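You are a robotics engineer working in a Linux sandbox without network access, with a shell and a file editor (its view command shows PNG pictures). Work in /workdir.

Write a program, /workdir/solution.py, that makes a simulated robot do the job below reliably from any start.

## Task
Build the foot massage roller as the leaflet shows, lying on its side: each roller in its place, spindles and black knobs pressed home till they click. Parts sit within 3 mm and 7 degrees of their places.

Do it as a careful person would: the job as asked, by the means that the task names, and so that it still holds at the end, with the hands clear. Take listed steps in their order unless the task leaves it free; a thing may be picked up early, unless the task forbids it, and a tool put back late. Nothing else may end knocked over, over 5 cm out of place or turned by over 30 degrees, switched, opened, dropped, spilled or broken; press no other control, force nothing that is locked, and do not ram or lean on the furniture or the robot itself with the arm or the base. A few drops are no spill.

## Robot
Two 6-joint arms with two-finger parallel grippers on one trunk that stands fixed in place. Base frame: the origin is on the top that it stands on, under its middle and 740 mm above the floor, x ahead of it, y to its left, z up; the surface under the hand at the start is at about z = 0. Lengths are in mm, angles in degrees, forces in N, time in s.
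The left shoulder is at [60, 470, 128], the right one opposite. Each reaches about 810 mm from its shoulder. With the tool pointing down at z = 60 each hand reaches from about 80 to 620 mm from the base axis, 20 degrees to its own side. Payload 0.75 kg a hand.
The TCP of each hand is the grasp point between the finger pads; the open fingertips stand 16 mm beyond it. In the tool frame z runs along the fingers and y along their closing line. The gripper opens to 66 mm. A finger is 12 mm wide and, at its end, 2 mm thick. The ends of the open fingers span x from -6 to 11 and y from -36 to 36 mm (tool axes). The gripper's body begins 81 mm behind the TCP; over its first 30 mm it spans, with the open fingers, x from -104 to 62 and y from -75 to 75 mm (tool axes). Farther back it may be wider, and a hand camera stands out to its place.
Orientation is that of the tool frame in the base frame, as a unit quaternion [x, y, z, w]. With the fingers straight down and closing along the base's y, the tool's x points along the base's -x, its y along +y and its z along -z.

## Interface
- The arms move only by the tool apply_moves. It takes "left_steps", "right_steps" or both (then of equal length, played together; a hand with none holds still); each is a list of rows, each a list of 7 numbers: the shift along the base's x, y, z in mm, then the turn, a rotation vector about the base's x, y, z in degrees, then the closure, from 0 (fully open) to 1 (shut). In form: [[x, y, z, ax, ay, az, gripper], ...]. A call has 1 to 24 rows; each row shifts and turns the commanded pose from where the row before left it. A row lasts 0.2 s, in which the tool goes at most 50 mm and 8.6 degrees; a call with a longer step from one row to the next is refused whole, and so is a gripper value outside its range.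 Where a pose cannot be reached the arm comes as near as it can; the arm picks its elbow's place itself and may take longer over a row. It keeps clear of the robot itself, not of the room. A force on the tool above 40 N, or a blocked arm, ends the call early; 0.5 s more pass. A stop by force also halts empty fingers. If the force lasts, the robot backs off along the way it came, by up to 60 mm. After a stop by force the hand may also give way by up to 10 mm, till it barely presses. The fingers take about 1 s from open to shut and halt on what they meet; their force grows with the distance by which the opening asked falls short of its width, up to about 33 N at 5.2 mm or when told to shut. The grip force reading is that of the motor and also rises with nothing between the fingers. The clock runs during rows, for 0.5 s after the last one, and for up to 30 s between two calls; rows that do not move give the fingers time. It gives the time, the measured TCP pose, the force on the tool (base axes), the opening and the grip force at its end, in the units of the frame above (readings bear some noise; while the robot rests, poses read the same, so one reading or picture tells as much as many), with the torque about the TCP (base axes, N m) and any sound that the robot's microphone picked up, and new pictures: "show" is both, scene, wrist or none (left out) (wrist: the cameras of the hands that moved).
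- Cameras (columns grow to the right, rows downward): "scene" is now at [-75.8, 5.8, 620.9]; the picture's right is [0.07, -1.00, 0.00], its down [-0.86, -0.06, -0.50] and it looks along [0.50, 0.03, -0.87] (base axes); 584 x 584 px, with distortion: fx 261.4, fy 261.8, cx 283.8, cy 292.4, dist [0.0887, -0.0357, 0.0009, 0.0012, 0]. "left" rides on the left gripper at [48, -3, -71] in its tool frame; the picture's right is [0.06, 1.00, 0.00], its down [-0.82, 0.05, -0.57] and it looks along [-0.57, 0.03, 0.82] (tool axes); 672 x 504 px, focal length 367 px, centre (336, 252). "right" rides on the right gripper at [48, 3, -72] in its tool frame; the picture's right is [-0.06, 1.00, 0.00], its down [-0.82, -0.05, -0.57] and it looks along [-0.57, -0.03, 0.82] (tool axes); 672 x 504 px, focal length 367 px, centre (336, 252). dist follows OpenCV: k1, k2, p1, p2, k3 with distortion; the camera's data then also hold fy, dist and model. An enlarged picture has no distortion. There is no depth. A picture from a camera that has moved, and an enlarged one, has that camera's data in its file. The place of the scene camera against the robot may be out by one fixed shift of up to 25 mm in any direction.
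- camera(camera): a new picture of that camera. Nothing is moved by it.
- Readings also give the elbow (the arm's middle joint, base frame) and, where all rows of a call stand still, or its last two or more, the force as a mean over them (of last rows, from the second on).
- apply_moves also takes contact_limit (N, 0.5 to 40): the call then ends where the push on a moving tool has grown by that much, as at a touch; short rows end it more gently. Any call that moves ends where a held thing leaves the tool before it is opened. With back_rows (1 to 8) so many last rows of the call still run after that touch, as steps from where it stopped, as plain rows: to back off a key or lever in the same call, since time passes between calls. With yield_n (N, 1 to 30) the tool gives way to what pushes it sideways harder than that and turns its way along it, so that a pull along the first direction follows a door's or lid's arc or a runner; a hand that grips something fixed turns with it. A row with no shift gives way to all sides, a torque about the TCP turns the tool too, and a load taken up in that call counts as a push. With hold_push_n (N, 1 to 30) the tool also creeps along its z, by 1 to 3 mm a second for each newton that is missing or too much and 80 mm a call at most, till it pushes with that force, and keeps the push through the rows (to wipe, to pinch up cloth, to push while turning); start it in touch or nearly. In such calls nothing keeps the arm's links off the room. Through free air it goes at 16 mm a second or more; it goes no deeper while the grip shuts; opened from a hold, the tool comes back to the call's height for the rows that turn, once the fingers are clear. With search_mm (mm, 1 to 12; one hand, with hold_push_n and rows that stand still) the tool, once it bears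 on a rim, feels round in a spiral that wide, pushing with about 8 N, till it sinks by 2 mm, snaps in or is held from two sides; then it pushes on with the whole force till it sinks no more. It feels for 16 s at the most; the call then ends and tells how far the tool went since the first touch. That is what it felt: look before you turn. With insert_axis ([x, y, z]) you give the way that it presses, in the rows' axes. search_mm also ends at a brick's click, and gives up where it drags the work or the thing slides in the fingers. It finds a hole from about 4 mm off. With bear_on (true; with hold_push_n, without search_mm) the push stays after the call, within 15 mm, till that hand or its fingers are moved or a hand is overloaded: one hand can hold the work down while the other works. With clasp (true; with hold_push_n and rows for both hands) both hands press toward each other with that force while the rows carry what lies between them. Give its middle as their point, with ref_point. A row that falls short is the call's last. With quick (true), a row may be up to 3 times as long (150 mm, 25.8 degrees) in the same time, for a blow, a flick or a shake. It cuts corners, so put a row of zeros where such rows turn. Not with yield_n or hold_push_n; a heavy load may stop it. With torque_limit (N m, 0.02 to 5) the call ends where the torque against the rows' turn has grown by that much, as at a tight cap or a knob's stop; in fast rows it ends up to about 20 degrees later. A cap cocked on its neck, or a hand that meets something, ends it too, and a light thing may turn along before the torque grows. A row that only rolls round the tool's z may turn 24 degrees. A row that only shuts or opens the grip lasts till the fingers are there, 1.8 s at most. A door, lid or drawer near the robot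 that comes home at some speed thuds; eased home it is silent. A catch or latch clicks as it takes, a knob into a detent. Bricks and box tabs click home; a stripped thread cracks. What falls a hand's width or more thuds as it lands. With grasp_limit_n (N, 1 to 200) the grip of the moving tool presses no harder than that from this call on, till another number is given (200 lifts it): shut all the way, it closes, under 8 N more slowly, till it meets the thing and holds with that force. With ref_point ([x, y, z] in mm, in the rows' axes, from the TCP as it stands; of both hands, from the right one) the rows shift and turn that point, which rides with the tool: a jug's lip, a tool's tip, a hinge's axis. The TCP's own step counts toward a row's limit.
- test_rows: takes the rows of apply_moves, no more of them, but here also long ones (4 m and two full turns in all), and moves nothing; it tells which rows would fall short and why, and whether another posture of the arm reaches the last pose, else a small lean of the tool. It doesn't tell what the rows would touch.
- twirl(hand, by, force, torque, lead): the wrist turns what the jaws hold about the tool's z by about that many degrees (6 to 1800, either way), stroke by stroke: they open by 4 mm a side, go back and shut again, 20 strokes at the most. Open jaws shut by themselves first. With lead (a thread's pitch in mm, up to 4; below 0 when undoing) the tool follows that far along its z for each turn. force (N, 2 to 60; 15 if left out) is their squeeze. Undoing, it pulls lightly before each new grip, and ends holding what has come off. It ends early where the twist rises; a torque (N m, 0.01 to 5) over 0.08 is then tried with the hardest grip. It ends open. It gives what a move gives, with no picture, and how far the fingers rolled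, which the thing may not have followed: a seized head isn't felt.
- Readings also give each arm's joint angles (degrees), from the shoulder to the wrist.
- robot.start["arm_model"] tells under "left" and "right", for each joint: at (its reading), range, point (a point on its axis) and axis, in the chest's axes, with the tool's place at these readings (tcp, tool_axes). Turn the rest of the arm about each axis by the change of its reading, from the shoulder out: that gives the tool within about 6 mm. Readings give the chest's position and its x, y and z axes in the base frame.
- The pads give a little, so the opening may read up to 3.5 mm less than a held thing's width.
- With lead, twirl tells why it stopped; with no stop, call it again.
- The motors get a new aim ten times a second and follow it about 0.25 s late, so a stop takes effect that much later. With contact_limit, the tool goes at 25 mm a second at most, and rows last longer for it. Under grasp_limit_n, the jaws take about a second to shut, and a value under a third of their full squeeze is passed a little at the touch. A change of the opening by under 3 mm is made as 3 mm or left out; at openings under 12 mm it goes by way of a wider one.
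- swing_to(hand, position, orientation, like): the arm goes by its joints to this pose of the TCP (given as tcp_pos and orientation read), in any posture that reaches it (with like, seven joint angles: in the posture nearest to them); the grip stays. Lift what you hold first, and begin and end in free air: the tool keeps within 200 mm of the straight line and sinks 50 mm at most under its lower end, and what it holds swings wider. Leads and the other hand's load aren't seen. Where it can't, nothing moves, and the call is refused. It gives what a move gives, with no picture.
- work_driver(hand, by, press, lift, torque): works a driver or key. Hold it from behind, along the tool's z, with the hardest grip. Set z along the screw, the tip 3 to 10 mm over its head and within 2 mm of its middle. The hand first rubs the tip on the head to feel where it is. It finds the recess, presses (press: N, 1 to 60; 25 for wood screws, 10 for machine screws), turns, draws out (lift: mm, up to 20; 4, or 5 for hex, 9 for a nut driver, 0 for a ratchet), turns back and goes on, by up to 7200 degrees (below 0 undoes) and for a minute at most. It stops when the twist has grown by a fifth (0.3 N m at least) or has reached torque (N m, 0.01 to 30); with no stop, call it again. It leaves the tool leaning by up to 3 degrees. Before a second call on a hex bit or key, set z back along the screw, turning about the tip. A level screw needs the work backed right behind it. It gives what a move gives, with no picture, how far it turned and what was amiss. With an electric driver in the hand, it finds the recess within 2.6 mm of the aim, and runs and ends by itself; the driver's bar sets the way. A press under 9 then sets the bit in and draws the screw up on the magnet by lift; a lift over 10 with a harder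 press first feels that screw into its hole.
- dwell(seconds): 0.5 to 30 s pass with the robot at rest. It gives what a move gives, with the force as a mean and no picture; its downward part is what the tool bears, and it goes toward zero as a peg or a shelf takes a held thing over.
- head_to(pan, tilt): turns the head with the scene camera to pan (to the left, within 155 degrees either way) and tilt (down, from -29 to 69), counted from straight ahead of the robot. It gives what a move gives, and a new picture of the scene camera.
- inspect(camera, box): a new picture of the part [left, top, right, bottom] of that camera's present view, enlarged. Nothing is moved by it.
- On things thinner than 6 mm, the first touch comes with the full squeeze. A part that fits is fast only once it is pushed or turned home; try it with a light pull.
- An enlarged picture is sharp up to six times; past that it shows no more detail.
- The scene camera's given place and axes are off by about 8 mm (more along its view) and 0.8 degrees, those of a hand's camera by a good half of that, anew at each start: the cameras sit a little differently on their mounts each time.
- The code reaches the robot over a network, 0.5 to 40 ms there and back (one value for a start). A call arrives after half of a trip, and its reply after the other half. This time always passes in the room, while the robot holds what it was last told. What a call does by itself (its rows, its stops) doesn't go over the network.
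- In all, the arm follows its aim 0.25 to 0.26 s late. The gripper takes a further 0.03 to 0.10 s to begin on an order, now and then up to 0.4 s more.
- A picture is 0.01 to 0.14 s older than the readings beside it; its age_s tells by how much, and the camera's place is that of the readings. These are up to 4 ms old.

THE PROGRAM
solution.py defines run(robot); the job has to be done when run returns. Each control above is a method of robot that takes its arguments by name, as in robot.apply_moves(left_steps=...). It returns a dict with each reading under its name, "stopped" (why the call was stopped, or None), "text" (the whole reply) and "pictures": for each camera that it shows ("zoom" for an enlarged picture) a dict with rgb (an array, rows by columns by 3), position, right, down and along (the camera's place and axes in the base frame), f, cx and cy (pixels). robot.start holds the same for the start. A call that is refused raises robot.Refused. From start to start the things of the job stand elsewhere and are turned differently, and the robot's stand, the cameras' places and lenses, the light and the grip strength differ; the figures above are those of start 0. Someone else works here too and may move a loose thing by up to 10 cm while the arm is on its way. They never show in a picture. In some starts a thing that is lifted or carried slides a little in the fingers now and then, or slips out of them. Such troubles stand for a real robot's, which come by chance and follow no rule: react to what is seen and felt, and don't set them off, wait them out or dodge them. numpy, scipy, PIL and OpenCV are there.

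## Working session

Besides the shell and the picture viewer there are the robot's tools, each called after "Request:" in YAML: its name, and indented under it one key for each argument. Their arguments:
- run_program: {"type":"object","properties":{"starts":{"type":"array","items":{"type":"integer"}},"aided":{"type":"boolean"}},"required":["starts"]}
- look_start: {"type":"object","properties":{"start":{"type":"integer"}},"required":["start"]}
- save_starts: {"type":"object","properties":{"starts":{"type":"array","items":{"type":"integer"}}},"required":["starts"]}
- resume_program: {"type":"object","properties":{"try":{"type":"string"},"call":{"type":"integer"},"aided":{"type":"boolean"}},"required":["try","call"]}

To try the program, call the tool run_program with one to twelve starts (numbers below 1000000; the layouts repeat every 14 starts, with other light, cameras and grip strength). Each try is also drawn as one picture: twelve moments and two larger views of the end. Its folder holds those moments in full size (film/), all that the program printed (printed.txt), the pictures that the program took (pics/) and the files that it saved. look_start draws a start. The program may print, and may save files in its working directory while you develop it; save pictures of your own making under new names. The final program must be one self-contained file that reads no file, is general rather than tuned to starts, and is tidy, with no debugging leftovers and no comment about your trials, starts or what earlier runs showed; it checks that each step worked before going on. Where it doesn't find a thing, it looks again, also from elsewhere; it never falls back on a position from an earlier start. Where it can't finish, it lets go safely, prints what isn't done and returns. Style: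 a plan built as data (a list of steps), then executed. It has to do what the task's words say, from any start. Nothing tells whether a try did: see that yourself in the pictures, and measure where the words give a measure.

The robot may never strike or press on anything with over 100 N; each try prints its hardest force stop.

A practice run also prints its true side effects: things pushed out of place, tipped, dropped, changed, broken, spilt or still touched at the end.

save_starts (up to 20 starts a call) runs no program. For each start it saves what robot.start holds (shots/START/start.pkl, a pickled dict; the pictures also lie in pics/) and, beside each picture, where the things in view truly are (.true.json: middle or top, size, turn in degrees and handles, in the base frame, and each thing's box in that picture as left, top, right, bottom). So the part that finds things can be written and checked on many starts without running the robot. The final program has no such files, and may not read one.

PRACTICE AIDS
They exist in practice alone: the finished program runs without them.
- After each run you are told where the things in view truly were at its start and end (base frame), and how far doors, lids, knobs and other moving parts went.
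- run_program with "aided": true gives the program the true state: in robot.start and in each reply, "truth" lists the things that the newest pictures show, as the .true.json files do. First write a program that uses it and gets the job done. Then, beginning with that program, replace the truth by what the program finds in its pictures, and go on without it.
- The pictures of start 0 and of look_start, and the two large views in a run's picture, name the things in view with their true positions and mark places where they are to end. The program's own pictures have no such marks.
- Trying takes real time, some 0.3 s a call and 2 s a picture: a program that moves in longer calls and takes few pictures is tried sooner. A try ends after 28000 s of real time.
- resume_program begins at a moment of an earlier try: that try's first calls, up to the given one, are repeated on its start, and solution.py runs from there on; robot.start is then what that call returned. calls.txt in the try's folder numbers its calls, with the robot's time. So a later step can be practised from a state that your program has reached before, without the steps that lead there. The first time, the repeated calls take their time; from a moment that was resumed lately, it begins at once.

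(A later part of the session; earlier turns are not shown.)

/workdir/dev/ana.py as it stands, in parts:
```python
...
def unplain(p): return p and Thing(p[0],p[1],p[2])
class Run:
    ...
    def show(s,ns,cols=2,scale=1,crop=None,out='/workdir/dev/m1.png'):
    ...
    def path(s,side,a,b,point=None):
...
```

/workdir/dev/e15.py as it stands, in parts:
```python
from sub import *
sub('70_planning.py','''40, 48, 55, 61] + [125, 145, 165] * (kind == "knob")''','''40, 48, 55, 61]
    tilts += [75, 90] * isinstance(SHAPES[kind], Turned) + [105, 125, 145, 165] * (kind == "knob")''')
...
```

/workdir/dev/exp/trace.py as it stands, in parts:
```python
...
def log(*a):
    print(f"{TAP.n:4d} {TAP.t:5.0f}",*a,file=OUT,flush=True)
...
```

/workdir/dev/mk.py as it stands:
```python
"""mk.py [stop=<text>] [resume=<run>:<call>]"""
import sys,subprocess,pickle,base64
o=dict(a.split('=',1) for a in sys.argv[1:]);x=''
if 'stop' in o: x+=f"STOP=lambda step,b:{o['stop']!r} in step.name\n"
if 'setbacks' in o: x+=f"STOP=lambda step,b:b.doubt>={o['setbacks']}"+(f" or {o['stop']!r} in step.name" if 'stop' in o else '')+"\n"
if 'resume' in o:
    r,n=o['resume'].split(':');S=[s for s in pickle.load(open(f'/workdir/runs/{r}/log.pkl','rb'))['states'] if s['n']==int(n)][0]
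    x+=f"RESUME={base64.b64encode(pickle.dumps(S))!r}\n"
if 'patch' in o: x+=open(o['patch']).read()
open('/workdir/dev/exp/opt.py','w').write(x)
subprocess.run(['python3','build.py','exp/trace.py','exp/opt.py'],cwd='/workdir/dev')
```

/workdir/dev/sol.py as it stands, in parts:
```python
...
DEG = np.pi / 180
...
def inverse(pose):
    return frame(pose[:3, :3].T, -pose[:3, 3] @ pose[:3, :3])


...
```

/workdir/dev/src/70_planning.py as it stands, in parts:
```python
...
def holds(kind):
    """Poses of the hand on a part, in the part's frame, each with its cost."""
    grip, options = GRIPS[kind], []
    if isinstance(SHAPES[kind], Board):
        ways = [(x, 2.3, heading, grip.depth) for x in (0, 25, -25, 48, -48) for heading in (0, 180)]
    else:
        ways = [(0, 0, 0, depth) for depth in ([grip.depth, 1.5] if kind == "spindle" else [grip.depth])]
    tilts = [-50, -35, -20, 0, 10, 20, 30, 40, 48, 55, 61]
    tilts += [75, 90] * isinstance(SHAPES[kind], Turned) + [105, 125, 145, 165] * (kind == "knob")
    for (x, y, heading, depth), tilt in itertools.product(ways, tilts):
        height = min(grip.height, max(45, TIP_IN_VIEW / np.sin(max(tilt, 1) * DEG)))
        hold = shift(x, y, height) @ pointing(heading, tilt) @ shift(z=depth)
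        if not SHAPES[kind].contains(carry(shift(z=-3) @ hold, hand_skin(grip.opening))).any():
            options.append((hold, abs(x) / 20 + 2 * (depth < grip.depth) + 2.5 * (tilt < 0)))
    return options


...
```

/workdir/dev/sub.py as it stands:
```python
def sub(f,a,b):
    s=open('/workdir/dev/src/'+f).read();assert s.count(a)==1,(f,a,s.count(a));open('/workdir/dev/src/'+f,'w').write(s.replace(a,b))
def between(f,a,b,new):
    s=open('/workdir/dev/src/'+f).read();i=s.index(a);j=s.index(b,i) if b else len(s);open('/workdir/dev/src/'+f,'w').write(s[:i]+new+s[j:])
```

```bash
cd /workdir/dev; python3 - <<'E'
from sub import *
sub('70_planning.py','tilts += [75, 90] *','tilts += [75, 90, -90] *')
E
pkill -f t30.py; python3 mk.py setbacks=5; cat > memlog.sh <<'E'
while true; do echo "$(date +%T) $(free -m | awk '/Mem/{print $3}') $(ps -eo rss,pcpu,cmd --sort=-rss | head -4 | tail -3 | awk '{printf "%d/%s/%s ", $1/1024,$2,$4}')"; sleep 20; done
E
nohup bash memlog.sh > mem.txt 2>&1 &
```

```text
2041 lines
```

Request:
run_program:
  starts: [36,38,39,40,41,46]

```text
start 36: the program ran to its end; ended at 1400 s after 1015 calls; force stops 0; side effects: none; picture: runs/037_start36/film.png
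truly, at the start (base frame, mm): dark cheek middle [268.0, 9.0, 8.0], turned -85.0 degrees; pale cheek middle [120.0, 44.0, 7.0], turned -84.0 degrees; ball roller middle [189.0, 253.0, 18.0], turned -98.0 degrees; ribbed roller middle [125.0, 189.0, 18.0], turned -97.0 degrees; ball roller middle [124.0, 348.0, 18.0], turned -73.0 degrees; ribbed roller middle [205.0, -148.0, 18.0], turned -113.0 degrees; studded roller middle [85.0, 280.0, 18.0], turned -81.0 degrees; ribbed roller middle [194.0, 188.0, 18.0], turned -105.0 degrees; spool roller middle [96.0, -119.0, 27.0], turned -69.0 degrees; spool roller middle [122.0, -337.0, 27.0], turned -59.0 degrees; studded roller middle [27.0, -198.0, 18.0], turned -101.0 degrees; ball roller middle [184.0, -235.0, 18.0], turned -86.0 degrees; studded roller middle [215.0, -317.0, 18.0], turned -66.0 degrees; wooden spindle middle [342.0, 303.0, 78.0], turned -117.0 degrees; end knob middle [202.0, -48.0, 10.0], turned -67.0 degrees; wooden spindle middle [322.0, 263.0, 78.0], turned -117.0 degrees
truly, at the end (base frame, mm): dark cheek middle [266.0, 9.0, 8.0], turned -86.0 degrees; pale cheek middle [267.0, 10.0, 131.0], turned -86.0 degrees; ball roller middle [264.0, 85.0, 34.0], turned -89.0 degrees; ribbed roller middle [265.0, 84.0, 70.0], turned 19.0 degrees; ball roller middle [264.0, 84.0, 106.0], turned 3.0 degrees; ribbed roller middle [273.0, 34.0, 106.0], turned -174.0 degrees; studded roller middle [273.0, 34.0, 70.0], turned 25.0 degrees; ribbed roller middle [272.0, 34.0, 34.0], turned -175.0 degrees; spool roller middle [276.0, -15.0, 43.0], turned -125.0 degrees; spool roller middle [276.0, -16.0, 97.0], turned -158.0 degrees; studded roller middle [275.0, -66.0, 106.0], turned -155.0 degrees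; ball roller middle [275.0, -65.0, 70.0], turned -63.0 degrees; studded roller middle [275.0, -65.0, 34.0], turned 1.0 degrees; end knob middle [273.0, 35.0, 148.0], turned -129.0 degrees; wooden spindle middle [276.0, -15.0, 76.0], turned -85.0 degrees; end knob middle [264.0, 84.0, 148.0], turned -148.0 degrees
The foot massage roller is built.

start 38: the program ran to its end; ended at 461 s after 309 calls; force stops 0; side effects: none; picture: runs/037_start38/film.png
truly, at the start (base frame, mm): dark cheek middle [214.0, 143.0, 8.0], turned -122.0 degrees; pale cheek middle [89.0, 149.0, 7.0], turned -88.0 degrees; ball roller middle [199.0, 381.0, 18.0], turned -72.0 degrees; ribbed roller middle [131.0, 289.0, 18.0], turned -90.0 degrees; ball roller middle [227.0, 466.0, 18.0], turned -76.0 degrees; ribbed roller middle [191.0, -43.0, 18.0], turned -69.0 degrees; studded roller middle [64.0, 301.0, 18.0], turned -66.0 degrees; ribbed roller middle [216.0, 291.0, 18.0], turned -67.0 degrees; spool roller middle [97.0, -11.0, 27.0], turned -96.0 degrees; spool roller middle [90.0, -225.0, 27.0], turned -55.0 degrees; studded roller middle [24.0, -102.0, 18.0], turned -112.0 degrees; ball roller middle [219.0, -119.0, 18.0], turned -71.0 degrees; studded roller middle [107.0, -92.0, 18.0], turned -125.0 degrees; wooden spindle middle [360.0, 455.0, 78.0], turned -90.0 degrees; end knob middle [345.0, 71.0, 10.0], turned -109.0 degrees; wooden spindle middle [361.0, 411.0, 78.0], turned -90.0 degrees
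truly, at the end (base frame, mm): dark cheek middle [213.0, 144.0, 8.0], turned -122.0 degrees; pale cheek middle [89.0, 149.0, 7.0], turned -88.0 degrees; ball roller middle [199.0, 381.0, 18.0], turned -72.0 degrees; ribbed roller middle [131.0, 289.0, 18.0], turned -90.0 degrees; ball roller middle [227.0, 466.0, 18.0], turned -76.0 degrees; ribbed roller middle [191.0, -43.0, 18.0], turned -69.0 degrees; studded roller middle [64.0, 301.0, 18.0], turned -66.0 degrees; ribbed roller middle [216.0, 291.0, 18.0], turned -67.0 degrees; spool roller middle [97.0, -11.0, 27.0], turned -96.0 degrees; spool roller middle [90.0, -225.0, 27.0], turned -55.0 degrees; studded roller middle [24.0, -102.0, 18.0], turned -112.0 degrees; ball roller middle [219.0, -119.0, 18.0], turned -71.0 degrees; studded roller middle [107.0, -92.0, 18.0], turned -125.0 degrees; wooden spindle middle [176.0, 79.0, 76.0], turned -157.0 degrees; end knob middle [345.0, 71.0, 10.0], turned -109.0 degrees; wooden spindle middle [359.0, 411.0, 78.0], turned -90.0 degrees
pressing home spindle 2: no click was heard
pressing home spindle 2: no click was heard
pressing home spindle 2: no click was heard
pressing home spindle 2: no click was heard
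pressing home spindle 2: no click was heard
halted

start 39: the program ran to its end; ended at 568 s after 334 calls; force stops 0; side effects: none; picture: runs/037_start39/film.png
truly, at the start (base frame, mm): dark cheek middle [186.0, -20.0, 8.0], turned -103.0 degrees; pale cheek middle [90.0, -25.0, 7.0], turned -90.0 degrees; ball roller middle [201.0, 245.0, 18.0], turned -75.0 degrees; ribbed roller middle [90.0, 162.0, 18.0], turned -95.0 degrees; ball roller middle [31.0, 291.0, 18.0], turned -117.0 degrees; ribbed roller middle [288.0, -88.0, 18.0], turned -91.0 degrees; studded roller middle [122.0, 242.0, 18.0], turned -125.0 degrees; ribbed roller middle [212.0, 142.0, 18.0], turned -81.0 degrees; spool roller middle [17.0, -95.0, 27.0], turned -84.0 degrees; spool roller middle [18.0, -313.0, 27.0], turned -81.0 degrees; studded roller middle [-7.0, -198.0, 18.0], turned -115.0 degrees; ball roller middle [243.0, -259.0, 18.0], turned -63.0 degrees; studded roller middle [122.0, -301.0, 18.0], turned -74.0 degrees; wooden spindle middle [298.0, 210.0, 78.0], turned -73.0 degrees; end knob middle [386.0, -148.0, 10.0], turned -90.0 degrees; wooden spindle middle [310.0, 168.0, 78.0], turned -73.0 degrees
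truly, at the end (base frame, mm): dark cheek middle [185.0, -20.0, 8.0], turned -103.0 degrees; pale cheek middle [356.0, 384.0, 7.0], turned -153.0 degrees; ball roller middle [201.0, 245.0, 18.0], turned -75.0 degrees; ribbed roller middle [90.0, 162.0, 18.0], turned -95.0 degrees; ball roller middle [31.0, 291.0, 18.0], turned -117.0 degrees; ribbed roller middle [288.0, -88.0, 18.0], turned -91.0 degrees; studded roller middle [122.0, 242.0, 18.0], turned -125.0 degrees; ribbed roller middle [212.0, 142.0, 18.0], turned -81.0 degrees; spool roller middle [267.0, 27.0, 27.0], turned -125.0 degrees; spool roller middle [18.0, -313.0, 27.0], turned -81.0 degrees; studded roller middle [-7.0, -198.0, 18.0], turned -115.0 degrees; ball roller middle [243.0, -259.0, 18.0], turned -63.0 degrees; studded roller middle [122.0, -301.0, 18.0], turned -74.0 degrees; wooden spindle middle [172.0, -94.0, 76.0], turned -93.0 degrees; end knob middle [386.0, -148.0, 10.0], turned -90.0 degrees; wooden spindle middle [188.0, -68.0, 81.0], turned -116.0 degrees
pressing home spindle 3: no click was heard
pressing home spindle 3: no click was heard
pressing home spindle 3: no click was heard
pressing home spindle 3: no click was heard
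pressing home spindle 3: no click was heard
halted

start 40: the program ran to its end; ended at 1447 s after 1021 calls; force stops 0; side effects: none; picture: runs/037_start40/film.png
truly, at the start (base frame, mm): dark cheek middle [234.0, -39.0, 8.0], turned -105.0 degrees; pale cheek middle [116.0, -11.0, 7.0], turned -76.0 degrees; ball roller middle [230.0, 110.0, 18.0], turned -76.0 degrees; ribbed roller middle [99.0, 166.0, 18.0], turned -109.0 degrees; ball roller middle [48.0, 230.0, 18.0], turned -84.0 degrees; ribbed roller middle [339.0, -67.0, 18.0], turned -54.0 degrees; studded roller middle [135.0, 257.0, 18.0], turned -54.0 degrees; ribbed roller middle [320.0, 126.0, 18.0], turned -92.0 degrees; spool roller middle [24.0, -126.0, 27.0], turned -87.0 degrees; spool roller middle [4.0, -244.0, 27.0], turned -90.0 degrees; studded roller middle [139.0, -158.0, 18.0], turned -94.0 degrees; ball roller middle [225.0, -213.0, 18.0], turned -104.0 degrees; studded roller middle [83.0, -269.0, 18.0], turned -124.0 degrees; wooden spindle middle [307.0, 323.0, 78.0], turned -70.0 degrees; end knob middle [172.0, -223.0, 10.0], turned -67.0 degrees; wooden spindle middle [322.0, 282.0, 78.0], turned -70.0 degrees
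truly, at the end (base frame, mm): dark cheek middle [233.0, -35.0, 8.0], turned -101.0 degrees; pale cheek middle [233.0, -35.0, 131.0], turned -101.0 degrees; ball roller middle [252.0, 38.0, 34.0], turned -63.0 degrees; ribbed roller middle [246.0, -12.0, 106.0], turned -44.0 degrees; ball roller middle [251.0, 38.0, 106.0], turned -11.0 degrees; ribbed roller middle [246.0, -13.0, 34.0], turned -5.0 degrees; studded roller middle [246.0, -13.0, 70.0], turned 31.0 degrees; ribbed roller middle [252.0, 38.0, 70.0], turned -41.0 degrees; spool roller middle [237.0, -61.0, 43.0], turned -78.0 degrees; spool roller middle [236.0, -62.0, 97.0], turned -116.0 degrees; studded roller middle [222.0, -110.0, 34.0], turned 135.0 degrees; ball roller middle [222.0, -109.0, 70.0], turned -90.0 degrees; studded roller middle [222.0, -110.0, 106.0], turned 178.0 degrees; end knob middle [222.0, -109.0, 148.0], turned -84.0 degrees; end knob middle [247.0, -12.0, 148.0], turned 16.0 degrees; wooden spindle middle [247.0, -12.0, 76.0], turned -43.0 degrees
The foot massage roller is built.

start 41: the program ran to its end; ended at 1437 s after 985 calls; force stops 0; side effects: none; picture: runs/037_start41/film.png
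truly, at the start (base frame, mm): dark cheek middle [146.0, -2.0, 8.0], turned 88.0 degrees; pale cheek middle [253.0, -5.0, 7.0], turned 107.0 degrees; ball roller middle [127.0, -222.0, 18.0], turned 109.0 degrees; ribbed roller middle [236.0, -148.0, 18.0], turned 56.0 degrees; ball roller middle [252.0, -278.0, 18.0], turned 90.0 degrees; ribbed roller middle [193.0, 182.0, 18.0], turned 120.0 degrees; studded roller middle [306.0, -218.0, 18.0], turned 98.0 degrees; ribbed roller middle [77.0, -55.0, 18.0], turned 94.0 degrees; spool roller middle [358.0, 80.0, 27.0], turned 95.0 degrees; spool roller middle [245.0, 332.0, 27.0], turned 123.0 degrees; studded roller middle [98.0, 272.0, 18.0], turned 80.0 degrees; ball roller middle [126.0, 153.0, 18.0], turned 125.0 degrees; studded roller middle [236.0, 254.0, 18.0], turned 121.0 degrees; wooden spindle middle [40.0, -256.0, 78.0], turned 90.0 degrees; end knob middle [75.0, 80.0, 10.0], turned 63.0 degrees; wooden spindle middle [40.0, -212.0, 78.0], turned 90.0 degrees
truly, at the end (base frame, mm): dark cheek middle [239.0, 1.0, 8.0], turned 77.0 degrees; pale cheek middle [239.0, 1.0, 131.0], turned 77.0 degrees; ball roller middle [219.0, -70.0, 106.0], turned 9.0 degrees; ribbed roller middle [226.0, -21.0, 34.0], turned 131.0 degrees; ball roller middle [219.0, -71.0, 34.0], turned 140.0 degrees; ribbed roller middle [219.0, -71.0, 70.0], turned 146.0 degrees; studded roller middle [225.0, -22.0, 70.0], turned 104.0 degrees; ribbed roller middle [225.0, -22.0, 106.0], turned 162.0 degrees; spool roller middle [237.0, 27.0, 43.0], turned 46.0 degrees; spool roller middle [236.0, 27.0, 97.0], turned 25.0 degrees; studded roller middle [253.0, 75.0, 106.0], turned 174.0 degrees; ball roller middle [253.0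, 75.0, 70.0], turned -162.0 degrees; studded roller middle [252.0, 75.0, 34.0], turned 86.0 degrees; end knob middle [226.0, -21.0, 148.0], turned 80.0 degrees; end knob middle [253.0, 75.0, 148.0], turned 169.0 degrees; end knob middle [219.0, -71.0, 148.0], turned 148.0 degrees
pressing home knob 3: the dark cheek is not where it was
The foot massage roller is built.

start 46: the program ran to its end; ended at 1539 s after 1049 calls; force stops 0; side effects: none; picture: runs/037_start46/film.png
truly, at the start (base frame, mm): dark cheek middle [124.0, 24.0, 8.0], turned 92.0 degrees; pale cheek middle [292.0, -45.0, 7.0], turned 90.0 degrees; ball roller middle [170.0, -227.0, 18.0], turned 66.0 degrees; ribbed roller middle [191.0, -50.0, 18.0], turned 82.0 degrees; ball roller middle [170.0, -301.0, 18.0], turned 121.0 degrees; ribbed roller middle [200.0, 80.0, 18.0], turned 68.0 degrees; studded roller middle [256.0, -254.0, 18.0], turned 87.0 degrees; ribbed roller middle [148.0, -126.0, 18.0], turned 96.0 degrees; spool roller middle [276.0, 178.0, 27.0], turned 116.0 degrees; spool roller middle [198.0, 361.0, 27.0], turned 75.0 degrees; studded roller middle [340.0, 234.0, 18.0], turned 92.0 degrees; ball roller middle [172.0, 183.0, 18.0], turned 84.0 degrees; studded roller middle [100.0, 326.0, 18.0], turned 87.0 degrees; wooden spindle middle [76.0, -274.0, 78.0], turned 104.0 degrees; end knob middle [19.0, 177.0, 10.0], turned 86.0 degrees; wooden spindle middle [65.0, -231.0, 78.0], turned 104.0 degrees
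truly, at the end (base frame, mm): dark cheek middle [266.0, 2.0, 8.0], turned 75.0 degrees; pale cheek middle [265.0, 2.0, 131.0], turned 75.0 degrees; ball roller middle [243.0, -69.0, 34.0], turned 68.0 degrees; ribbed roller middle [251.0, -20.0, 34.0], turned 1.0 degrees; ball roller middle [243.0, -70.0, 106.0], turned 150.0 degrees; ribbed roller middle [252.0, -20.0, 106.0], turned 51.0 degrees; studded roller middle [251.0, -19.0, 70.0], turned 93.0 degrees; ribbed roller middle [244.0, -69.0, 70.0], turned 60.0 degrees; spool roller middle [264.0, 28.0, 43.0], turned 32.0 degrees; spool roller middle [264.0, 28.0, 97.0], turned -13.0 degrees; studded roller middle [281.0, 76.0, 34.0], turned -48.0 degrees; ball roller middle [281.0, 75.0, 70.0], turned 43.0 degrees; studded roller middle [281.0, 76.0, 106.0], turned -170.0 degrees; end knob middle [281.0, 76.0, 148.0], turned 151.0 degrees; end knob middle [251.0, -20.0, 148.0], turned -9.0 degrees; end knob middle [243.0, -69.0, 148.0], turned 172.0 degrees
The foot massage roller is built.
```

```bash
cd /workdir/runs; awk '{print $2}' ../dev/mem.txt | sort -n | tail -1; sed -n 40,42p ../dev/mem.txt; grep -v "settled" 037_start38/trace.txt | awk '$1>150' | cut -c1-170 | head -70
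```

```text
1206
02:15:18 850 172/12.8/-u 170/12.8/-u 167/16.6/-u 
02:15:38 881 179/16.3/-u 178/12.6/-u 176/12.5/-u 
02:15:58 873 175/12.5/-u 173/16.1/-u 168/14.1/-u 
 152   270     measure_piece spindle e0.92 c0.94 s1.00 d[-0.   0.2  0. ][-0.   0.1 -0. ]
 152   270   survey 20 missing {} lying [] cheek [222.2 146.5  -0. ] pieces 2
 152   270 STEP pressing home spindle 3 (cpu 39 mem 227)
 156   277     measure_host dark cheek e0.84 c0.86 s0.74 d[-0.7 -0.1 -0.3][-0.1 -0.3  0. ]
 156   277     measure_piece spindle e0.93 c0.89 s1.00 d[0.3 0.3 0. ][ 0.  -0.2 -0. ]
 160   281    bear_down left [212.  123.2 150.1] J[-66.7   6.5  94.4  -1.8  80.9  14.3] F4.7
 163   284    ! snap None
 169   291   survey 20 missing {} lying [] cheek [222.3 146.5  -0. ] pieces 2
 169   291 STEP spindle 2 (cpu 40 mem 230)
 169   291   move spindle [364.4 373.4  78. ] left tilt0 J[-18.7  -3.4 115.7  -1.6  67.7  51.2] -> dark cheek [239.6 165.2   5.5]
 173   299     spot spindle e0.82 c0.48 s1.00 d[-1.   0.2  0.1][-0.  -0.1 -0. ]
 175   302     spot spindle e0.86 c0.67 s1.00 d[0.  0.3 0.8][0.2 0.  0. ]
 179   307    took gap 8.4
 182   312     measure_load spindle e0.60 c0.58 s0.62 d[ 0.2  0.9 -1.5][-1.8  0.1  0. ]
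 182   312     measure_load spindle e0.18 c0.51 s0.61 d[ 0.6 -0.4 -0.5][-0.4  0.8 -0.5]
 182   312       swing [0.9 6.4 1.6][21.6 -6.1 -2.7] tip [229.2 165.6  30.5]
 182   312     measure_host dark cheek e0.77 c0.78 s0.56 d[0.2 0.5 0. ][-0.  -0.3 -0.1]
 188   318      dip 8.3 [239.9 165.6  13.6] F2.5
 189   319      wiggle [240.4 165.2  11.9] F2.5
 189   319    enter True miss[-0.6  0.4  4.2 -1.3 -0.7 -0.2] F2.5
 190   319     measure_load spindle e0.62 c0.77 s0.55 d[ 0.   0.1 -0.1][ 0.3 -0.  -0. ]
 190   319     measure_load spindle e0.39 c0.60 s0.84 d[-0.  -1.1  0.1][-1.8  1.2 -0.2]
 190   319       swing [ 2.   6.8 23.4][16.4 -5.1 -3.5] tip [240.5 165.8  11.9]
 192   322    lowered miss[-0.2  1.1 -0.5 -1.8 -0.8 -0.3] F3.7 J[-61.4   6.1 104.2  -0.3  72.9  50.5]
 199   330     measure_piece spindle e0.92 c0.92 s1.00 d[ 1.1 -5.9 -0. ][5. 1. 0.]
 199   330   survey 19 missing {} lying [] cheek [222.3 146.6  -0. ] pieces 3
 199   330 STEP pressing home spindle 2 (cpu 44 mem 230)
 202   336     measure_host dark cheek e0.90 c0.90 s0.92 d[-0.1 -0.3 -0.2][ 0.1 -0.5  0. ]
 202   336     measure_piece spindle e0.90 c0.91 s1.00 d[ 1.1 -6.   0.1][ 5.1  0.7 -0. ]
 205   340    bear_down left [239.5 151.7 150.1] J[-60.6   4.1  97.5  -1.5  80.7 -59.8] F-1.5
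 213   348   SETBACK no click was heard
 218   354     measure_piece spindle e0.94 c0.95 s1.00 d[-0.2  6.2  0.1][-5.1 -0.2  0. ]
 218   354   survey 19 missing {} lying [] cheek [222.3 146.6  -0. ] pieces 3
 218   354 STEP pressing home spindle 2 (cpu 45 mem 231)
 222   361     measure_host dark cheek e0.89 c0.88 s0.93 d[-0.5 -0.3 -0.1][ 0.1 -0.5  0. ]
 222   361     measure_piece spindle e0.90 c0.88 s1.00 d[-0.4  6.1  0. ][-5.  -0.3 -0. ]
 230   368    bear_down left [236.6 177.3 150.5] J[-59.3  -0.3 102.8  -0.9  79.7 -57.7] F3.5
 238   376   SETBACK no click was heard
 244   383     measure_piece spindle e0.92 c0.95 s1.00 d[-1.9  6.9  0. ][-5.9 -1.8  0. ]
 244   383   survey 19 missing {} lying [] cheek [222.3 146.7  -0. ] pieces 3
 244   383 STEP pressing home spindle 2 (cpu 47 mem 231)
 248   390     measure_host dark cheek e0.89 c0.87 s0.94 d[-0.2 -0.5 -0.2][ 0.  -0.5  0.1]
 248   390     measure_piece spindle e0.90 c0.87 s1.00 d[-1.8  7.2 -0.1][-5.9 -1.7  0. ]
 253   395    bear_down left [233.8 179.6 148.8] J[-59.2  -0.9 103.8  -1.3  79.2 -58.3] F2.5
 261   403   SETBACK no click was heard
 266   409     measure_piece spindle e0.92 c0.95 s1.00 d[-1.9  7.   0. ][-5.9 -1.8  0. ]
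 266   409   survey 19 missing {} lying [] cheek [222.3 146.6  -0. ] pieces 3
 266   409 STEP pressing home spindle 2 (cpu 48 mem 231)
 269   416     measure_host dark cheek e0.88 c0.86 s0.93 d[-0.3 -0.3 -0.2][ 0.1 -0.5 -0. ]
 269   416     measure_piece spindle e0.90 c0.89 s1.00 d[-1.9  7.2 -0.1][-5.9 -1.7  0. ]
 272   419    bear_down left [233.3 180.1 149. ] J[-58.9  -1.  103.9  -1.9  79.3 -58.2] F4.3
 280   426   SETBACK no click was heard
 285   432     measure_piece spindle e0.90 c0.95 s1.00 d[-1.9  7.   0. ][-5.9 -1.7  0. ]
 285   432   survey 19 missing {} lying [] cheek [222.3 146.6  -0. ] pieces 3
 285   432 STEP pressing home spindle 2 (cpu 50 mem 231)
 289   440     measure_host dark cheek e0.88 c0.87 s0.91 d[-0.4 -0.2 -0.3][ 0.  -0.5  0.1]
 289   440     measure_piece spindle e0.90 c0.89 s1.00 d[-1.8  7.1 -0.1][-5.9 -1.7  0. ]
 296   446    bear_down left [233.8 179.3 149. ] J[-59.3  -0.4 103.3  -1.3  79.9 -58.2] F0.8
 304   454   SETBACK no click was heard
 309   460     measure_piece spindle e0.92 c0.95 s1.00 d[-1.9  6.9  0. ][-5.9 -1.7  0. ]
 309   460   survey 19 missing {} lying [] cheek [222.3 146.5  -0. ] pieces 3
 309   460 STEP pressing home spindle 2 (cpu 51 mem 232)
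```

View /workdir/runs/037_start46/film.png

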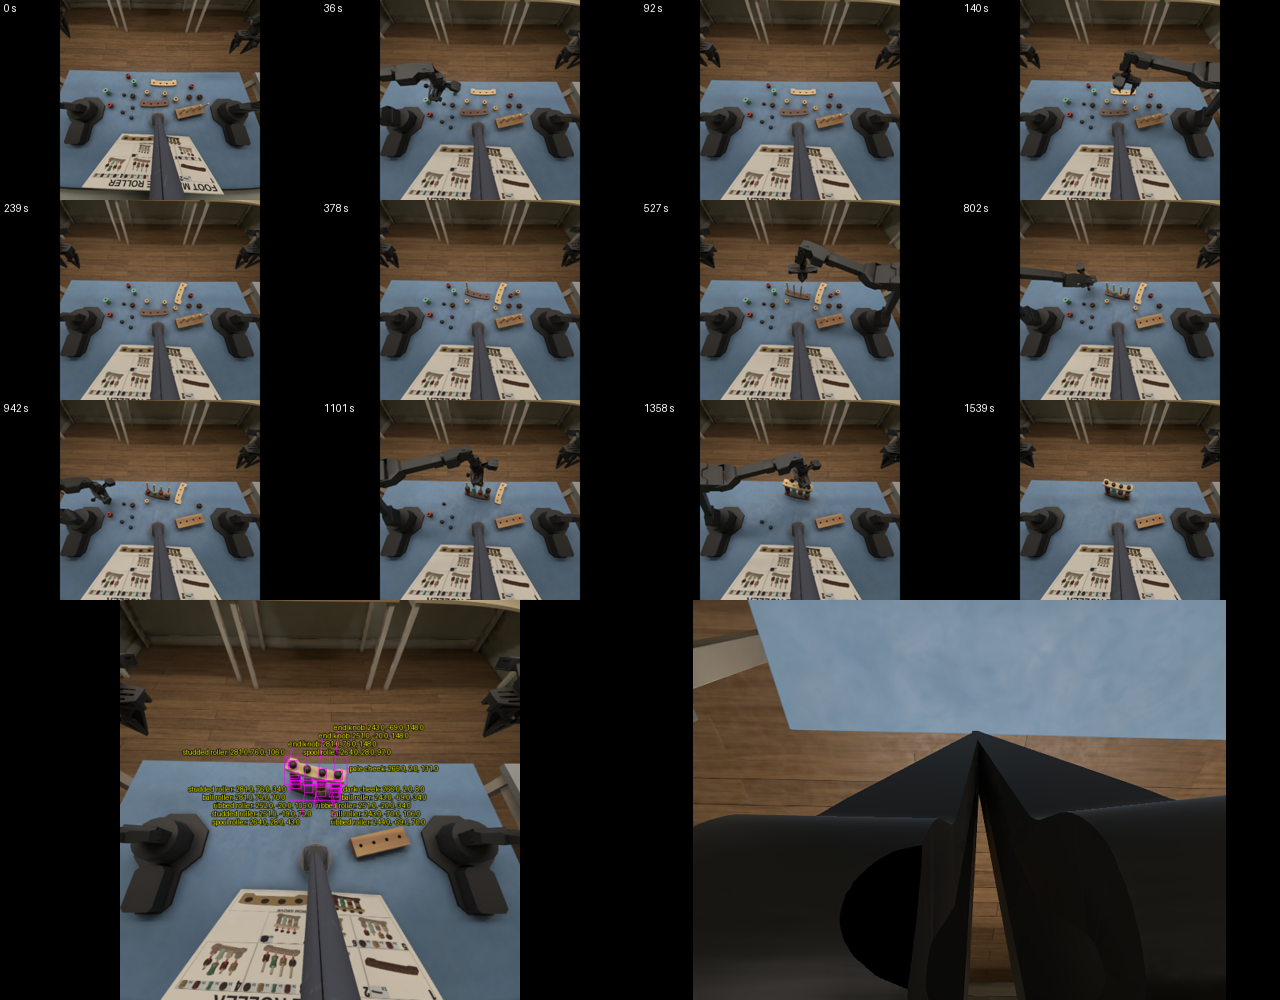

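```bash
cd /workdir/runs; grep -n "STEP spindle 3" 037_start39/trace.txt | head -1; grep -v "xxx" 037_start39/trace.txt | sed -n '/STEP spindle 3/,$p' | cut -c1-150 | head -64
```

```text
58: 204   392 STEP spindle 3 (cpu 78 mem 226)
 204   392 STEP spindle 3 (cpu 78 mem 226)
 204   392   move spindle [316.6 165.4  77.9] left tilt20 J[-42.7   4.9 114.  -17.2  53.4  60.9] -> dark cheek [194.7 -48.6   5.4]
 207   399     spot spindle e0.91 c0.83 s1.00 d[ 0.2 -0.6  0. ][-0.1  0.1 -0. ]
 208   402      settled[ 0.3 -0.5  0.4 -0.1 -0.4 -0. ] F4.3
 209   402     spot spindle e0.86 c0.82 s1.00 d[ 0.6 -0.7  0.2][-0.1 -0.1  0. ]
 210   404      settled[-0.  -0.5  0.2 -0.2 -0.1 -0.1] F5.6
 211   405      settled[-0.5 -0.4  0.   0.1  0.1 -0. ] F3.5
 212   406    took gap 8.5
 216   412     measure_load spindle e0.66 c0.70 s0.80 d[-0.3 -0.6 -8.1][-1.5  0.9  0. ]
 216   412     measure_load spindle e0.67 c0.82 s0.83 d[0.6 0.8 1.4][ 0. -0. -0.]
 216   412       swing [1.2 2.4 9.6][ 1.5 -0.6  0.7] tip [181.7 -51.4  24.1]
 216   412     measure_host dark cheek e0.82 c0.81 s0.34 d[-0.4  0.2 -0.6][ 0.  -0.  -0.1]
 230   427      settled[ 0.3  0.8  1.1  0.2 -0.4  2.9] F-0.9
 231   428      dip 6.4 [192.7 -48.4  11.2] F2.0
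 231   428    enter True miss[ 1.5  0.1  4.  -0.3 -0.8  3. ] F2.0
 232   428     measure_load spindle e0.69 c0.71 s0.79 d[-0.2 -0.7 -3.2][-0.7  0.   0. ]
 232   428     measure_load spindle e0.70 c0.77 s0.77 d[0.7 1.1 1.2][-0.2  0.1  0. ]
 232   428       swing [0.8 1.1 7.5][ 0.3 -0.2  0.1] tip [192.9 -49.4   8. ]
 235   431      settled[-1.7  1.1 -0.2 -0.6  0.2  0.1] F1.9
 235   431    lowered miss[-1.7  1.1 -0.2 -0.6  0.2  0.1] F1.9 J[-70.7  31.1  71.1 -12.7  71.1  55.9]
 244   443     measure_piece spindle e0.57 c0.81 s1.00 d[-10.4 -10.9   0.2][10.  -9.6 -0. ]
 244   443   survey 20 missing {} lying [] cheek [195.5 -23.2  -0.2] pieces 2
 244   443 STEP pressing home spindle 3 (cpu 83 mem 233)
 248   451     measure_host dark cheek e0.85 c0.84 s0.84 d[-0.3 -0.6  0.1][-0.   0.4  0.1]
 248   451     measure_piece spindle e0.49 c0.63 s1.00 d[-6.8 -1.3  0.1][ 1.3 -5.7  0. ]
 251   454      settled[-0.1  0.2 -1.   0.8  0.3 -0.4] F4.4
 252   455    bear_down right [182.2 -52.  148.6] J[74.  16.6 79.4 -0.3 86.1 64.2] F3.4
 255   459   SETBACK no click was heard
 261   467     measure_piece spindle e0.82 c0.88 s1.00 d[ -2.1 -19.    0.3][16.5 -2.9 -0. ]
 261   467   survey 20 missing {} lying [] cheek [195.5 -23.3  -0.2] pieces 2
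 261   467 STEP pressing home spindle 3 (cpu 84 mem 233)
 265   475     measure_host dark cheek e0.84 c0.83 s0.87 d[ 0.  -0.2  0.2][0.  0.4 0.1]
 265   475     measure_piece spindle e0.53 c0.64 s1.00 d[-7.  -1.3  0.1][ 1.3 -5.9  0. ]
 267   477      settled[ 0.  -0.2 -0.2  0.8  0.2 -0.2] F2.3
 268   478    bear_down right [181.5 -51.6 148.2] J[74.  16.7 79.3 -0.2 86.2 64.3] F2.1
 272   483   SETBACK no click was heard
 278   490     measure_piece spindle e0.62 c0.85 s1.00 d[ -7.1 -13.8   0.2][12.3 -6.9 -0. ]
 278   490   survey 20 missing {} lying [] cheek [195.5 -23.3  -0.2] pieces 2
 278   490 STEP pressing home spindle 3 (cpu 86 mem 233)
 282   499     measure_host dark cheek e0.84 c0.83 s0.85 d[ 0.  -0.3  0.2][0.  0.4 0.1]
 282   499     measure_piece spindle e0.51 c0.62 s1.00 d[-7.2 -1.6  0. ][ 1.5 -6.   0. ]
 284   501      settled[ 0.3  0.5 -0.4  1.   0.1 -0.3] F2.3
 285   502    bear_down right [180.5 -53.6 147.3] J[74.1 16.8 79.4 -0.2 86.7 64.2] F0.1
 289   506   SETBACK no click was heard
 295   514     measure_piece spindle e0.52 c0.79 s1.00 d[-11.7  -9.5   0.2][  9.  -10.8   0. ]
 295   514   survey 20 missing {} lying [] cheek [195.5 -23.3  -0.2] pieces 2
 295   514 STEP pressing home spindle 3 (cpu 87 mem 235)
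 299   523     measure_host dark cheek e0.83 c0.85 s0.92 d[-0.1 -0.4  0.1][0.  0.4 0.2]
 299   523     measure_piece spindle e0.32 c0.53 s1.00 d[-7.5 -1.4  0. ][ 1.2 -6.1 -0. ]
 305   529      settled[-0.  -0.2  0.9  0.8  0.3 -0.2] F0.9
 306   530    bear_down right [181.4 -51.  149. ] J[74.1 16.4 79.6 -0.4 85.7 64.4] F3.0
 310   534   SETBACK no click was heard
 316   542     measure_piece spindle e0.54 c0.81 s1.00 d[-11.   -9.7   0.2][  9.  -10.1   0. ]
 316   542   survey 20 missing {} lying [] cheek [195.5 -23.3  -0.2] pieces 2
 316   542 STEP pressing home spindle 3 (cpu 89 mem 235)
 320   550     measure_host dark cheek e0.84 c0.83 s0.85 d[-0.  -0.5  0. ][0.  0.4 0.2]
 320   550     measure_piece spindle e0.37 c0.54 s1.00 d[-7.  -1.6  0. ][ 1.3 -5.7 -0. ]
 323   554      settled[-0.2  0.5 -0.4  1.2  0.5 -0.1] F1.1
 324   555    bear_down right [181.7 -51.9 149.3] J[74.1 16.6 79.3 -0.4 86.3 64.5] F1.9
 328   559   SETBACK no click was heard
 334   567     measure_piece spindle e0.58 c0.83 s1.00 d[ -8.7 -12.1   0.2][11.  -8.3 -0. ]
 334   567   survey 20 missing {} lying [] cheek [195.5 -23.3  -0.3] pieces 2
 334   567 STEP pressing home spindle 3 (cpu 91 mem 235)
```

```bash
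cd /workdir/dev; python3 - <<'E'
from ana import *
R=Run('037_start39');R.show([216,232,244,248],cols=2)
R.path('right',229,238)
print([ (n,R.calls[n][1]) for n in range(229,240)])
E
```

```text
229 apply [181.3 -51.3  24.3] dq 0 F [1.5, -1.5, 0.9] cmd [0 0 0 0 0 0] 
230 apply [181.3 -51.3  24.2] dq [ 0.01 -0.01  0.01 -0.01 -0.01  0.  ] F [1.2, -0.5, 0.8] cmd [0 0 0 0 0 0] 
231 apply [181.3 -51.3  24.2] dq [0. 0. 0. 0. 0. 0.] F [1.5, -0.9, -0.1] cmd [0 0 0 0 0 0] 
232 camer [181.3 -51.3  24.2] dq [0. 0. 0. 0. 0. 0.] F [1.5, -0.9, -0.1] cmd [0 0 0 0 0 0] 
233 apply [181.6 -51.2  24.2] dq [ 0.01 -0.01  0.01 -0.01  0.01  0.07] F [1.2, -0.5, 0.4] cmd [0 0 0 0 0 0] 
234 apply [181.6 -51.2  24.2] dq [0. 0. 0. 0. 0. 0.] F [1.3, -0.1, 1.4] cmd [0 0 0 0 0 0] 
235 apply [181.6 -51.2  24.2] dq [-0.   -0.   -0.01  0.    0.01  0.  ] F [1.2, 0.1, 0.5] cmd [0 0 0 0 0 0] 
236 apply [181.6 -51.2  24.2] dq [0. 0. 0. 0. 0. 0.] F [1.3, -0.2, -0.9] cmd [0 0 0 0 0 0] 
237 apply [181.6 -51.2  24.2] dq [0. 0. 0. 0. 0. 0.] F [1.4, -0.3, 0.8] cmd [0 0 0 0 0 0] 
238 apply [181.6 -51.2  24.2] dq [0. 0. 0. 0. 0. 0.] F [0.8, -0.9, -0.4] cmd [0 0 0 0 0 0] 
[(229, 'apply_moves'), (230, 'apply_moves'), (231, 'apply_moves'), (232, 'camera'), (233, 'apply_moves'), (234, 'apply_moves'), (235, 'apply_moves'), (236, 'apply_moves'), (237, 'apply_moves'), (238, 'apply_moves'), (239, 'apply_moves')]
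```

View /workdir/dev/m1.png

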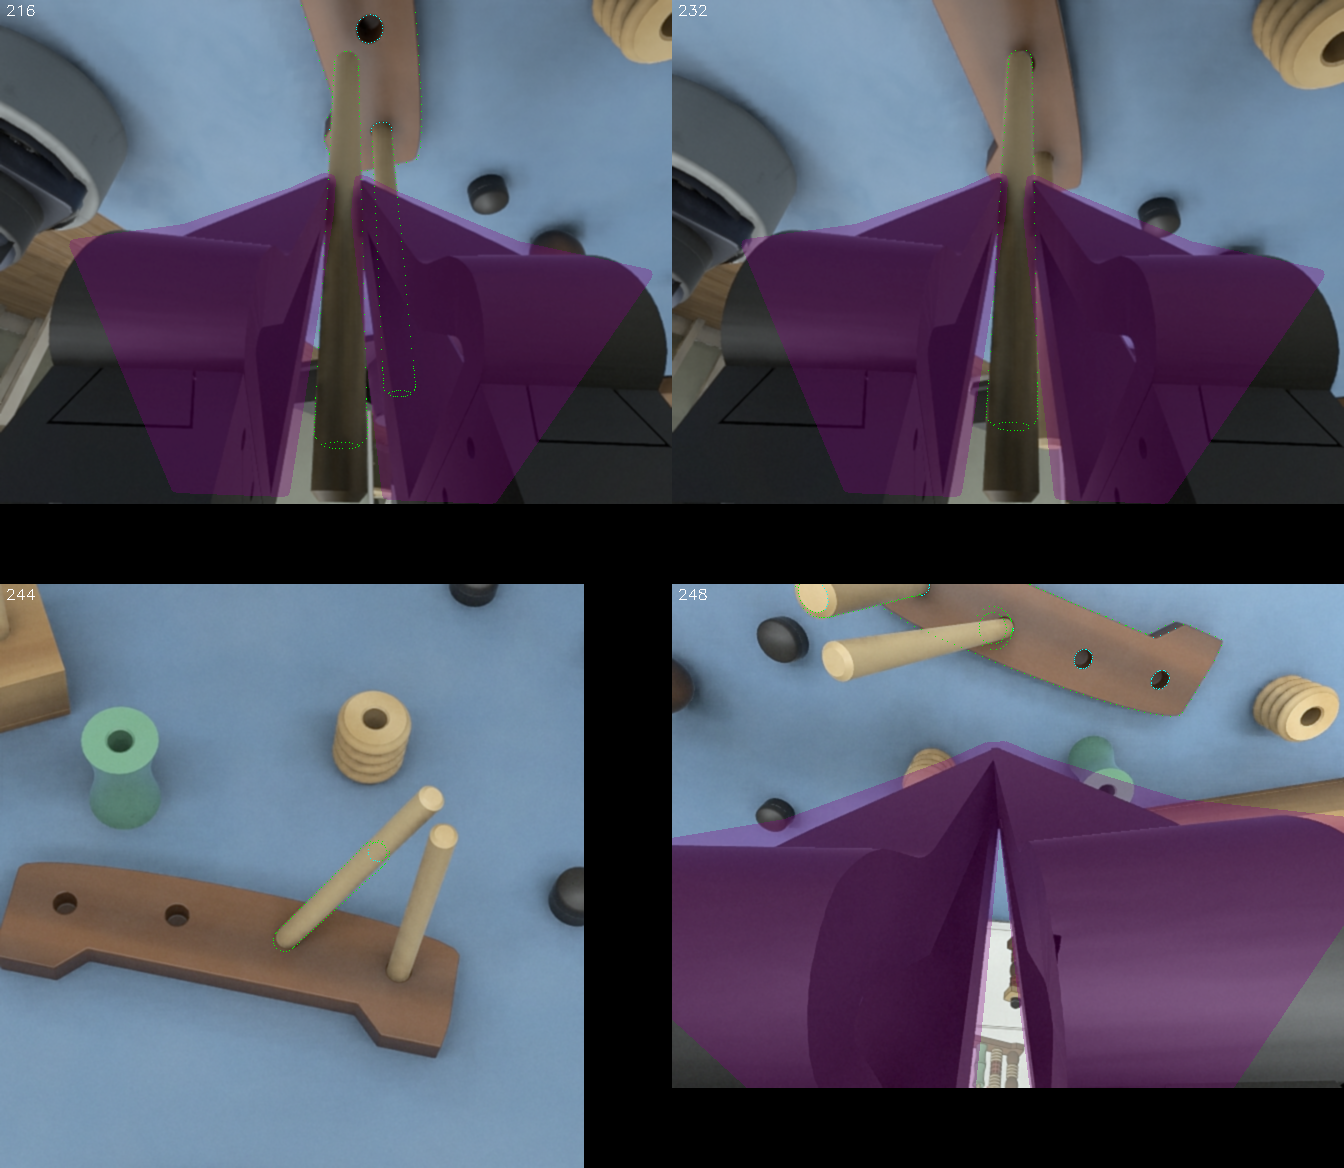

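```bash
cd /workdir/dev; cat > t31.py <<'E'
from ana import *
for d in sorted(glob.glob(f'/workdir/runs/{sys.argv[1]}*/log.pkl')):
    R=Run(d[:-8]);o=[];seen={}
    for f in R.fits:
        if f['who']=='measure_load' and f['fit'][0]=='spindle': seen.setdefault(f['n'],[]).append(f)
    for n,F in seen.items():
        a,b=unplain(F[0]['thing']),unplain(F[-1]['fit']);rel=inverse(a.pose)@b.pose
        cam=inverse(F[0]['pose'])@a.pose;tilt=np.arccos(cam[2,2]*-1)/DEG-35
        o.append(f"{n}:t{abs(tilt):.0f} z{rel[2,3]:.1f} a{np.arccos(min(1,rel[2,2]))/DEG:.1f}")
    print(d.split('/')[-2],' | '.join(o))
E
python3 t31.py 037; grep -h "measure_piece spindle" ../runs/037*/trace.txt | awk '{print $0}' | sed 's/.*d\[.*\]\[//; s/\]//' | awk '{l=sqrt($1*$1+$2*$2); printf "%.1f ", l}'
```

```text
037_start36 117:t20 z0.5 a0.2 | 148:t20 z-0.1 a0.1 | 193:t10 z-1.0 a0.3 | 198:t10 z-0.3 a0.3 | 241:t0 z0.9 a0.8 | 257:t1 z0.0 a0.3 | 301:t0 z0.9 a1.0 | 312:t1 z-0.0 a0.6
037_start38 90:t10 z1.1 a0.6 | 96:t9 z0.0 a0.4 | 132:t0 z0.9 a0.6 | 142:t1 z-0.1 a0.2 | 182:t0 z-1.0 a1.6 | 190:t2 z-0.0 a0.3
037_start39 161:t30 z-0.2 a1.1 | 170:t31 z-0.0 a1.1 | 216:t20 z-7.6 a1.5 | 232:t18 z-3.2 a0.4
037_start40 114:t31 z-0.7 a1.3 | 124:t32 z0.4 a2.1 | 169:t21 z0.1 a0.8 | 205:t21 z0.2 a0.4 | 248:t11 z0.8 a1.2 | 254:t12 z-0.1 a0.3 | 302:t1 z0.2 a0.3 | 340:t0 z0.2 a0.9
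037_start41 169:t30 z-2.3 a1.8 | 177:t32 z-0.3 a0.6 | 218:t30 z0.3 a1.1 | 223:t31 z-0.1 a0.9 | 265:t40 z-0.8 a0.8 | 272:t40 z-0.1 a1.7 | 316:t40 z0.3 a0.4 | 332:t40 z0.0 a1.6 | 335:t39 z0.0 a1.7 | 340:t40 z-0.0 a1.6
037_start46 167:t20 z0.2 a0.9 | 176:t21 z0.2 a0.2 | 219:t20 z0.7 a0.4 | 226:t20 z0.3 a0.6 | 269:t30 z-0.4 a1.7 | 280:t32 z-0.3 a0.6 | 323:t40 z0.5 a1.0 | 338:t41 z0.2 a3.0 | 341:t38 z-0.5 a2.7 | 349:t41 z-0.4 a0.4
0.3 0.1 0.2 0.3 0.2 0.2 0.2 0.1 0.1 0.6 0.1 0.2 5.1 5.1 5.1 5.0 6.2 6.1 6.2 6.1 6.1 6.1 6.1 0.1 0.6 13.9 5.8 16.8 6.0 14.1 6.2 14.1 6.2 13.5 5.8 13.8 0.1 0.6 0.1 0.1 0.1 0.5 0.1 0.3 0.3 0.1 0.1 0.2 0.3 0.2 0.1 0.4 0.2 0.1 0.3 0.1 0.3 0.2 0.1 0.2 
```

```bash
cd /workdir/runs; grep -B7 -A3 "SETBACK" 037_start41/trace.txt | grep -v "settled" | cut -c1-150; for s in 36 40 41 46; do echo "$s: enter $(grep -c 'enter True' 037_start$s/trace.txt)/$(grep -c 'enter False' 037_start$s/trace.txt) dips $(grep -c ' dip ' 037_start$s/trace.txt) snaps $(grep -c snap 037_start$s/trace.txt) other $(grep ' ! ' 037_start$s/trace.txt | grep -v snap | cut -c1-60 | tr '\n' ';') review $(grep -c REVIEW 037_start$s/trace.txt) missing $(grep survey 037_start$s/trace.txt | grep -vc 'missing {}')"; done; for w in measure_host measure_load spot measure_piece; do echo $w; grep -h " $w " 037_start{36,40,41,46}/trace.txt | sed -E 's/.* '$w' (.*) e([0-9.]+) c(-?[0-9.]+) s([0-9.]+).*/\1;\2;\3;\4/' | awk -F';' '{m=($2+$3)/2; k=$1; n[k]++; s[k]+=m; if(!(k in lo)||m<lo[k])lo[k]=m} END{for(k in n) printf "  %s n%d mean %.2f min %.2f\n",k,n[k],s[k]/n[k],lo[k]}'; done
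```

```text
 896  1318     measure_load knob e0.89 c0.55 s0.63 d[0.2 0.2 0.2][-0.4  0.1  0. ]
 897  1320    lowered miss[ 0.3 -0.1 -0.5 -1.4 -0.3  1.4] F-0.9 J[-56.3  12.   95.2 -34.7  58.6  72.7]
 905  1330     measure_piece knob e0.79 c0.39 s1.00 d[ 0.7 -0.   0.2][ 0. -0.  0.]
 905  1330   survey 3 missing {} lying [] cheek [233.7   0.1  -0.3] pieces 19
 905  1330 STEP pressing home knob 3 (cpu 132 mem 237)
 909  1338     measure_host dark cheek e0.00 c0.00 s0.00 d[0. 0. 0.][0. 0. 0.]
 909  1338   SETBACK the dark cheek is not where it was
 914  1344     measure_piece knob e0.78 c0.38 s1.00 d[0.8 0.  0.2][ 0. -0.  0.]
 914  1344   survey 3 missing {} lying [] cheek [233.6   0.1  -0.3] pieces 19
 914  1344 STEP pressing home knob 3 (cpu 133 mem 237)
36: enter 20/0 dips 38 snaps 8 other  review 0 missing 0
40: enter 20/0 dips 32 snaps 8 other  review 0 missing 0
41: enter 21/0 dips 26 snaps 8 other  review 0 missing 0
46: enter 21/0 dips 39 snaps 8 other  review 0 missing 0
measure_host
  dark cheek n115 mean 0.77 min 0.00
measure_load
  ribbed roller n26 mean 0.88 min 0.75
  spindle n37 mean 0.85 min 0.53
  ball roller n24 mean 0.87 min 0.73
  pale cheek n11 mean 0.86 min 0.78
  studded roller n24 mean 0.90 min 0.78
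  knob n42 mean 0.73 min 0.43
  dark cheek n2 mean 0.93 min 0.93
  spool roller n16 mean 0.93 min 0.86
spot
  ribbed roller n28 mean 0.84 min 0.71
  spindle n32 mean 0.83 min 0.68
  ball roller n24 mean 0.79 min 0.68
  pale cheek n14 mean 0.91 min 0.85
  studded roller n24 mean 0.86 min 0.76
  knob n34 mean 0.77 min 0.67
  dark cheek n4 mean 0.85 min 0.79
  spool roller n16 mean 0.90 min 0.83
measure_piece
  ribbed roller n12 mean 0.79 min 0.76
  spindle n32 mean 0.85 min 0.73
  ball roller n12 mean 0.84 min 0.77
  pale cheek n4 mean 0.83 min 0.79
  knob n33 mean 0.64 min 0.57
  studded roller n12 mean 0.79 min 0.71
  spool roller n8 mean 0.81 min 0.76
```

```bash
cd /workdir/dev; grep -H "measure_load knob" ../runs/037*/trace.txt | sed 's/.*037_start//; s/.trace.txt://' | awk '{e=substr($6,2);c=substr($7,2); if((e+c)/2<0.64) print}' | cut -c1-120; grep -H "measure_host" ../runs/037*/trace.txt | sed 's/.*037_start//; s/.trace.txt://' | awk '{e=substr($7,2);c=substr($8,2); if((e+c)/2<0.62) print}' | cut -c1-120; python3 - <<'E'
from ana import *
R=Run('037_start41');R.show([909,896],cols=2)
E
```

```text
36 815  1152     measure_load knob e0.47 c0.79 s0.97 d[ 0.2  0.1 -0.3][-0.6  0.2 -0. ]
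36 874  1227     measure_load knob e0.91 c0.36 s0.66 d[-0.1 -0.2  0.2][-0.   0.1  0. ]
36 924  1292     measure_load knob e0.92 c0.30 s0.63 d[-0.2 -0.4  0.3][ 2.2 -1.  -0. ]
41 800  1186     measure_load knob e0.88 c0.34 s0.66 d[-0.  -0.   0.1][-0.6  0.3  0. ]
41 800  1186     measure_load knob e0.41 c0.46 s0.81 d[ 0.4  0.9 -0. ][ 1.2 -0.6 -0. ]
41 847  1250     measure_load knob e0.40 c0.56 s0.94 d[-0.6 -0.5 -0.2][ 0.5 -0.3 -0. ]
461018  1500     measure_load knob e0.88 c0.61 s0.63 d[0.1 0.1 0.5][ 0.8 -0.2  0. ]
40 934  1338     measure_host dark cheek e0.63 c0.60 s1.00 d[0.8 0.  0.9][0.1 0.1 0.1]
41 863  1271     measure_host dark cheek e0.62 c0.61 s1.00 d[0.5 0.3 0.2][ 0.   0.  -0.1]
41 909  1338     measure_host dark cheek e0.00 c0.00 s0.00 d[0. 0. 0.][0. 0. 0.]
41 951  1397     measure_host dark cheek e0.68 c0.53 s1.00 d[-0.5 -0.2  0.3][-0.  -0.  -0.2]
```

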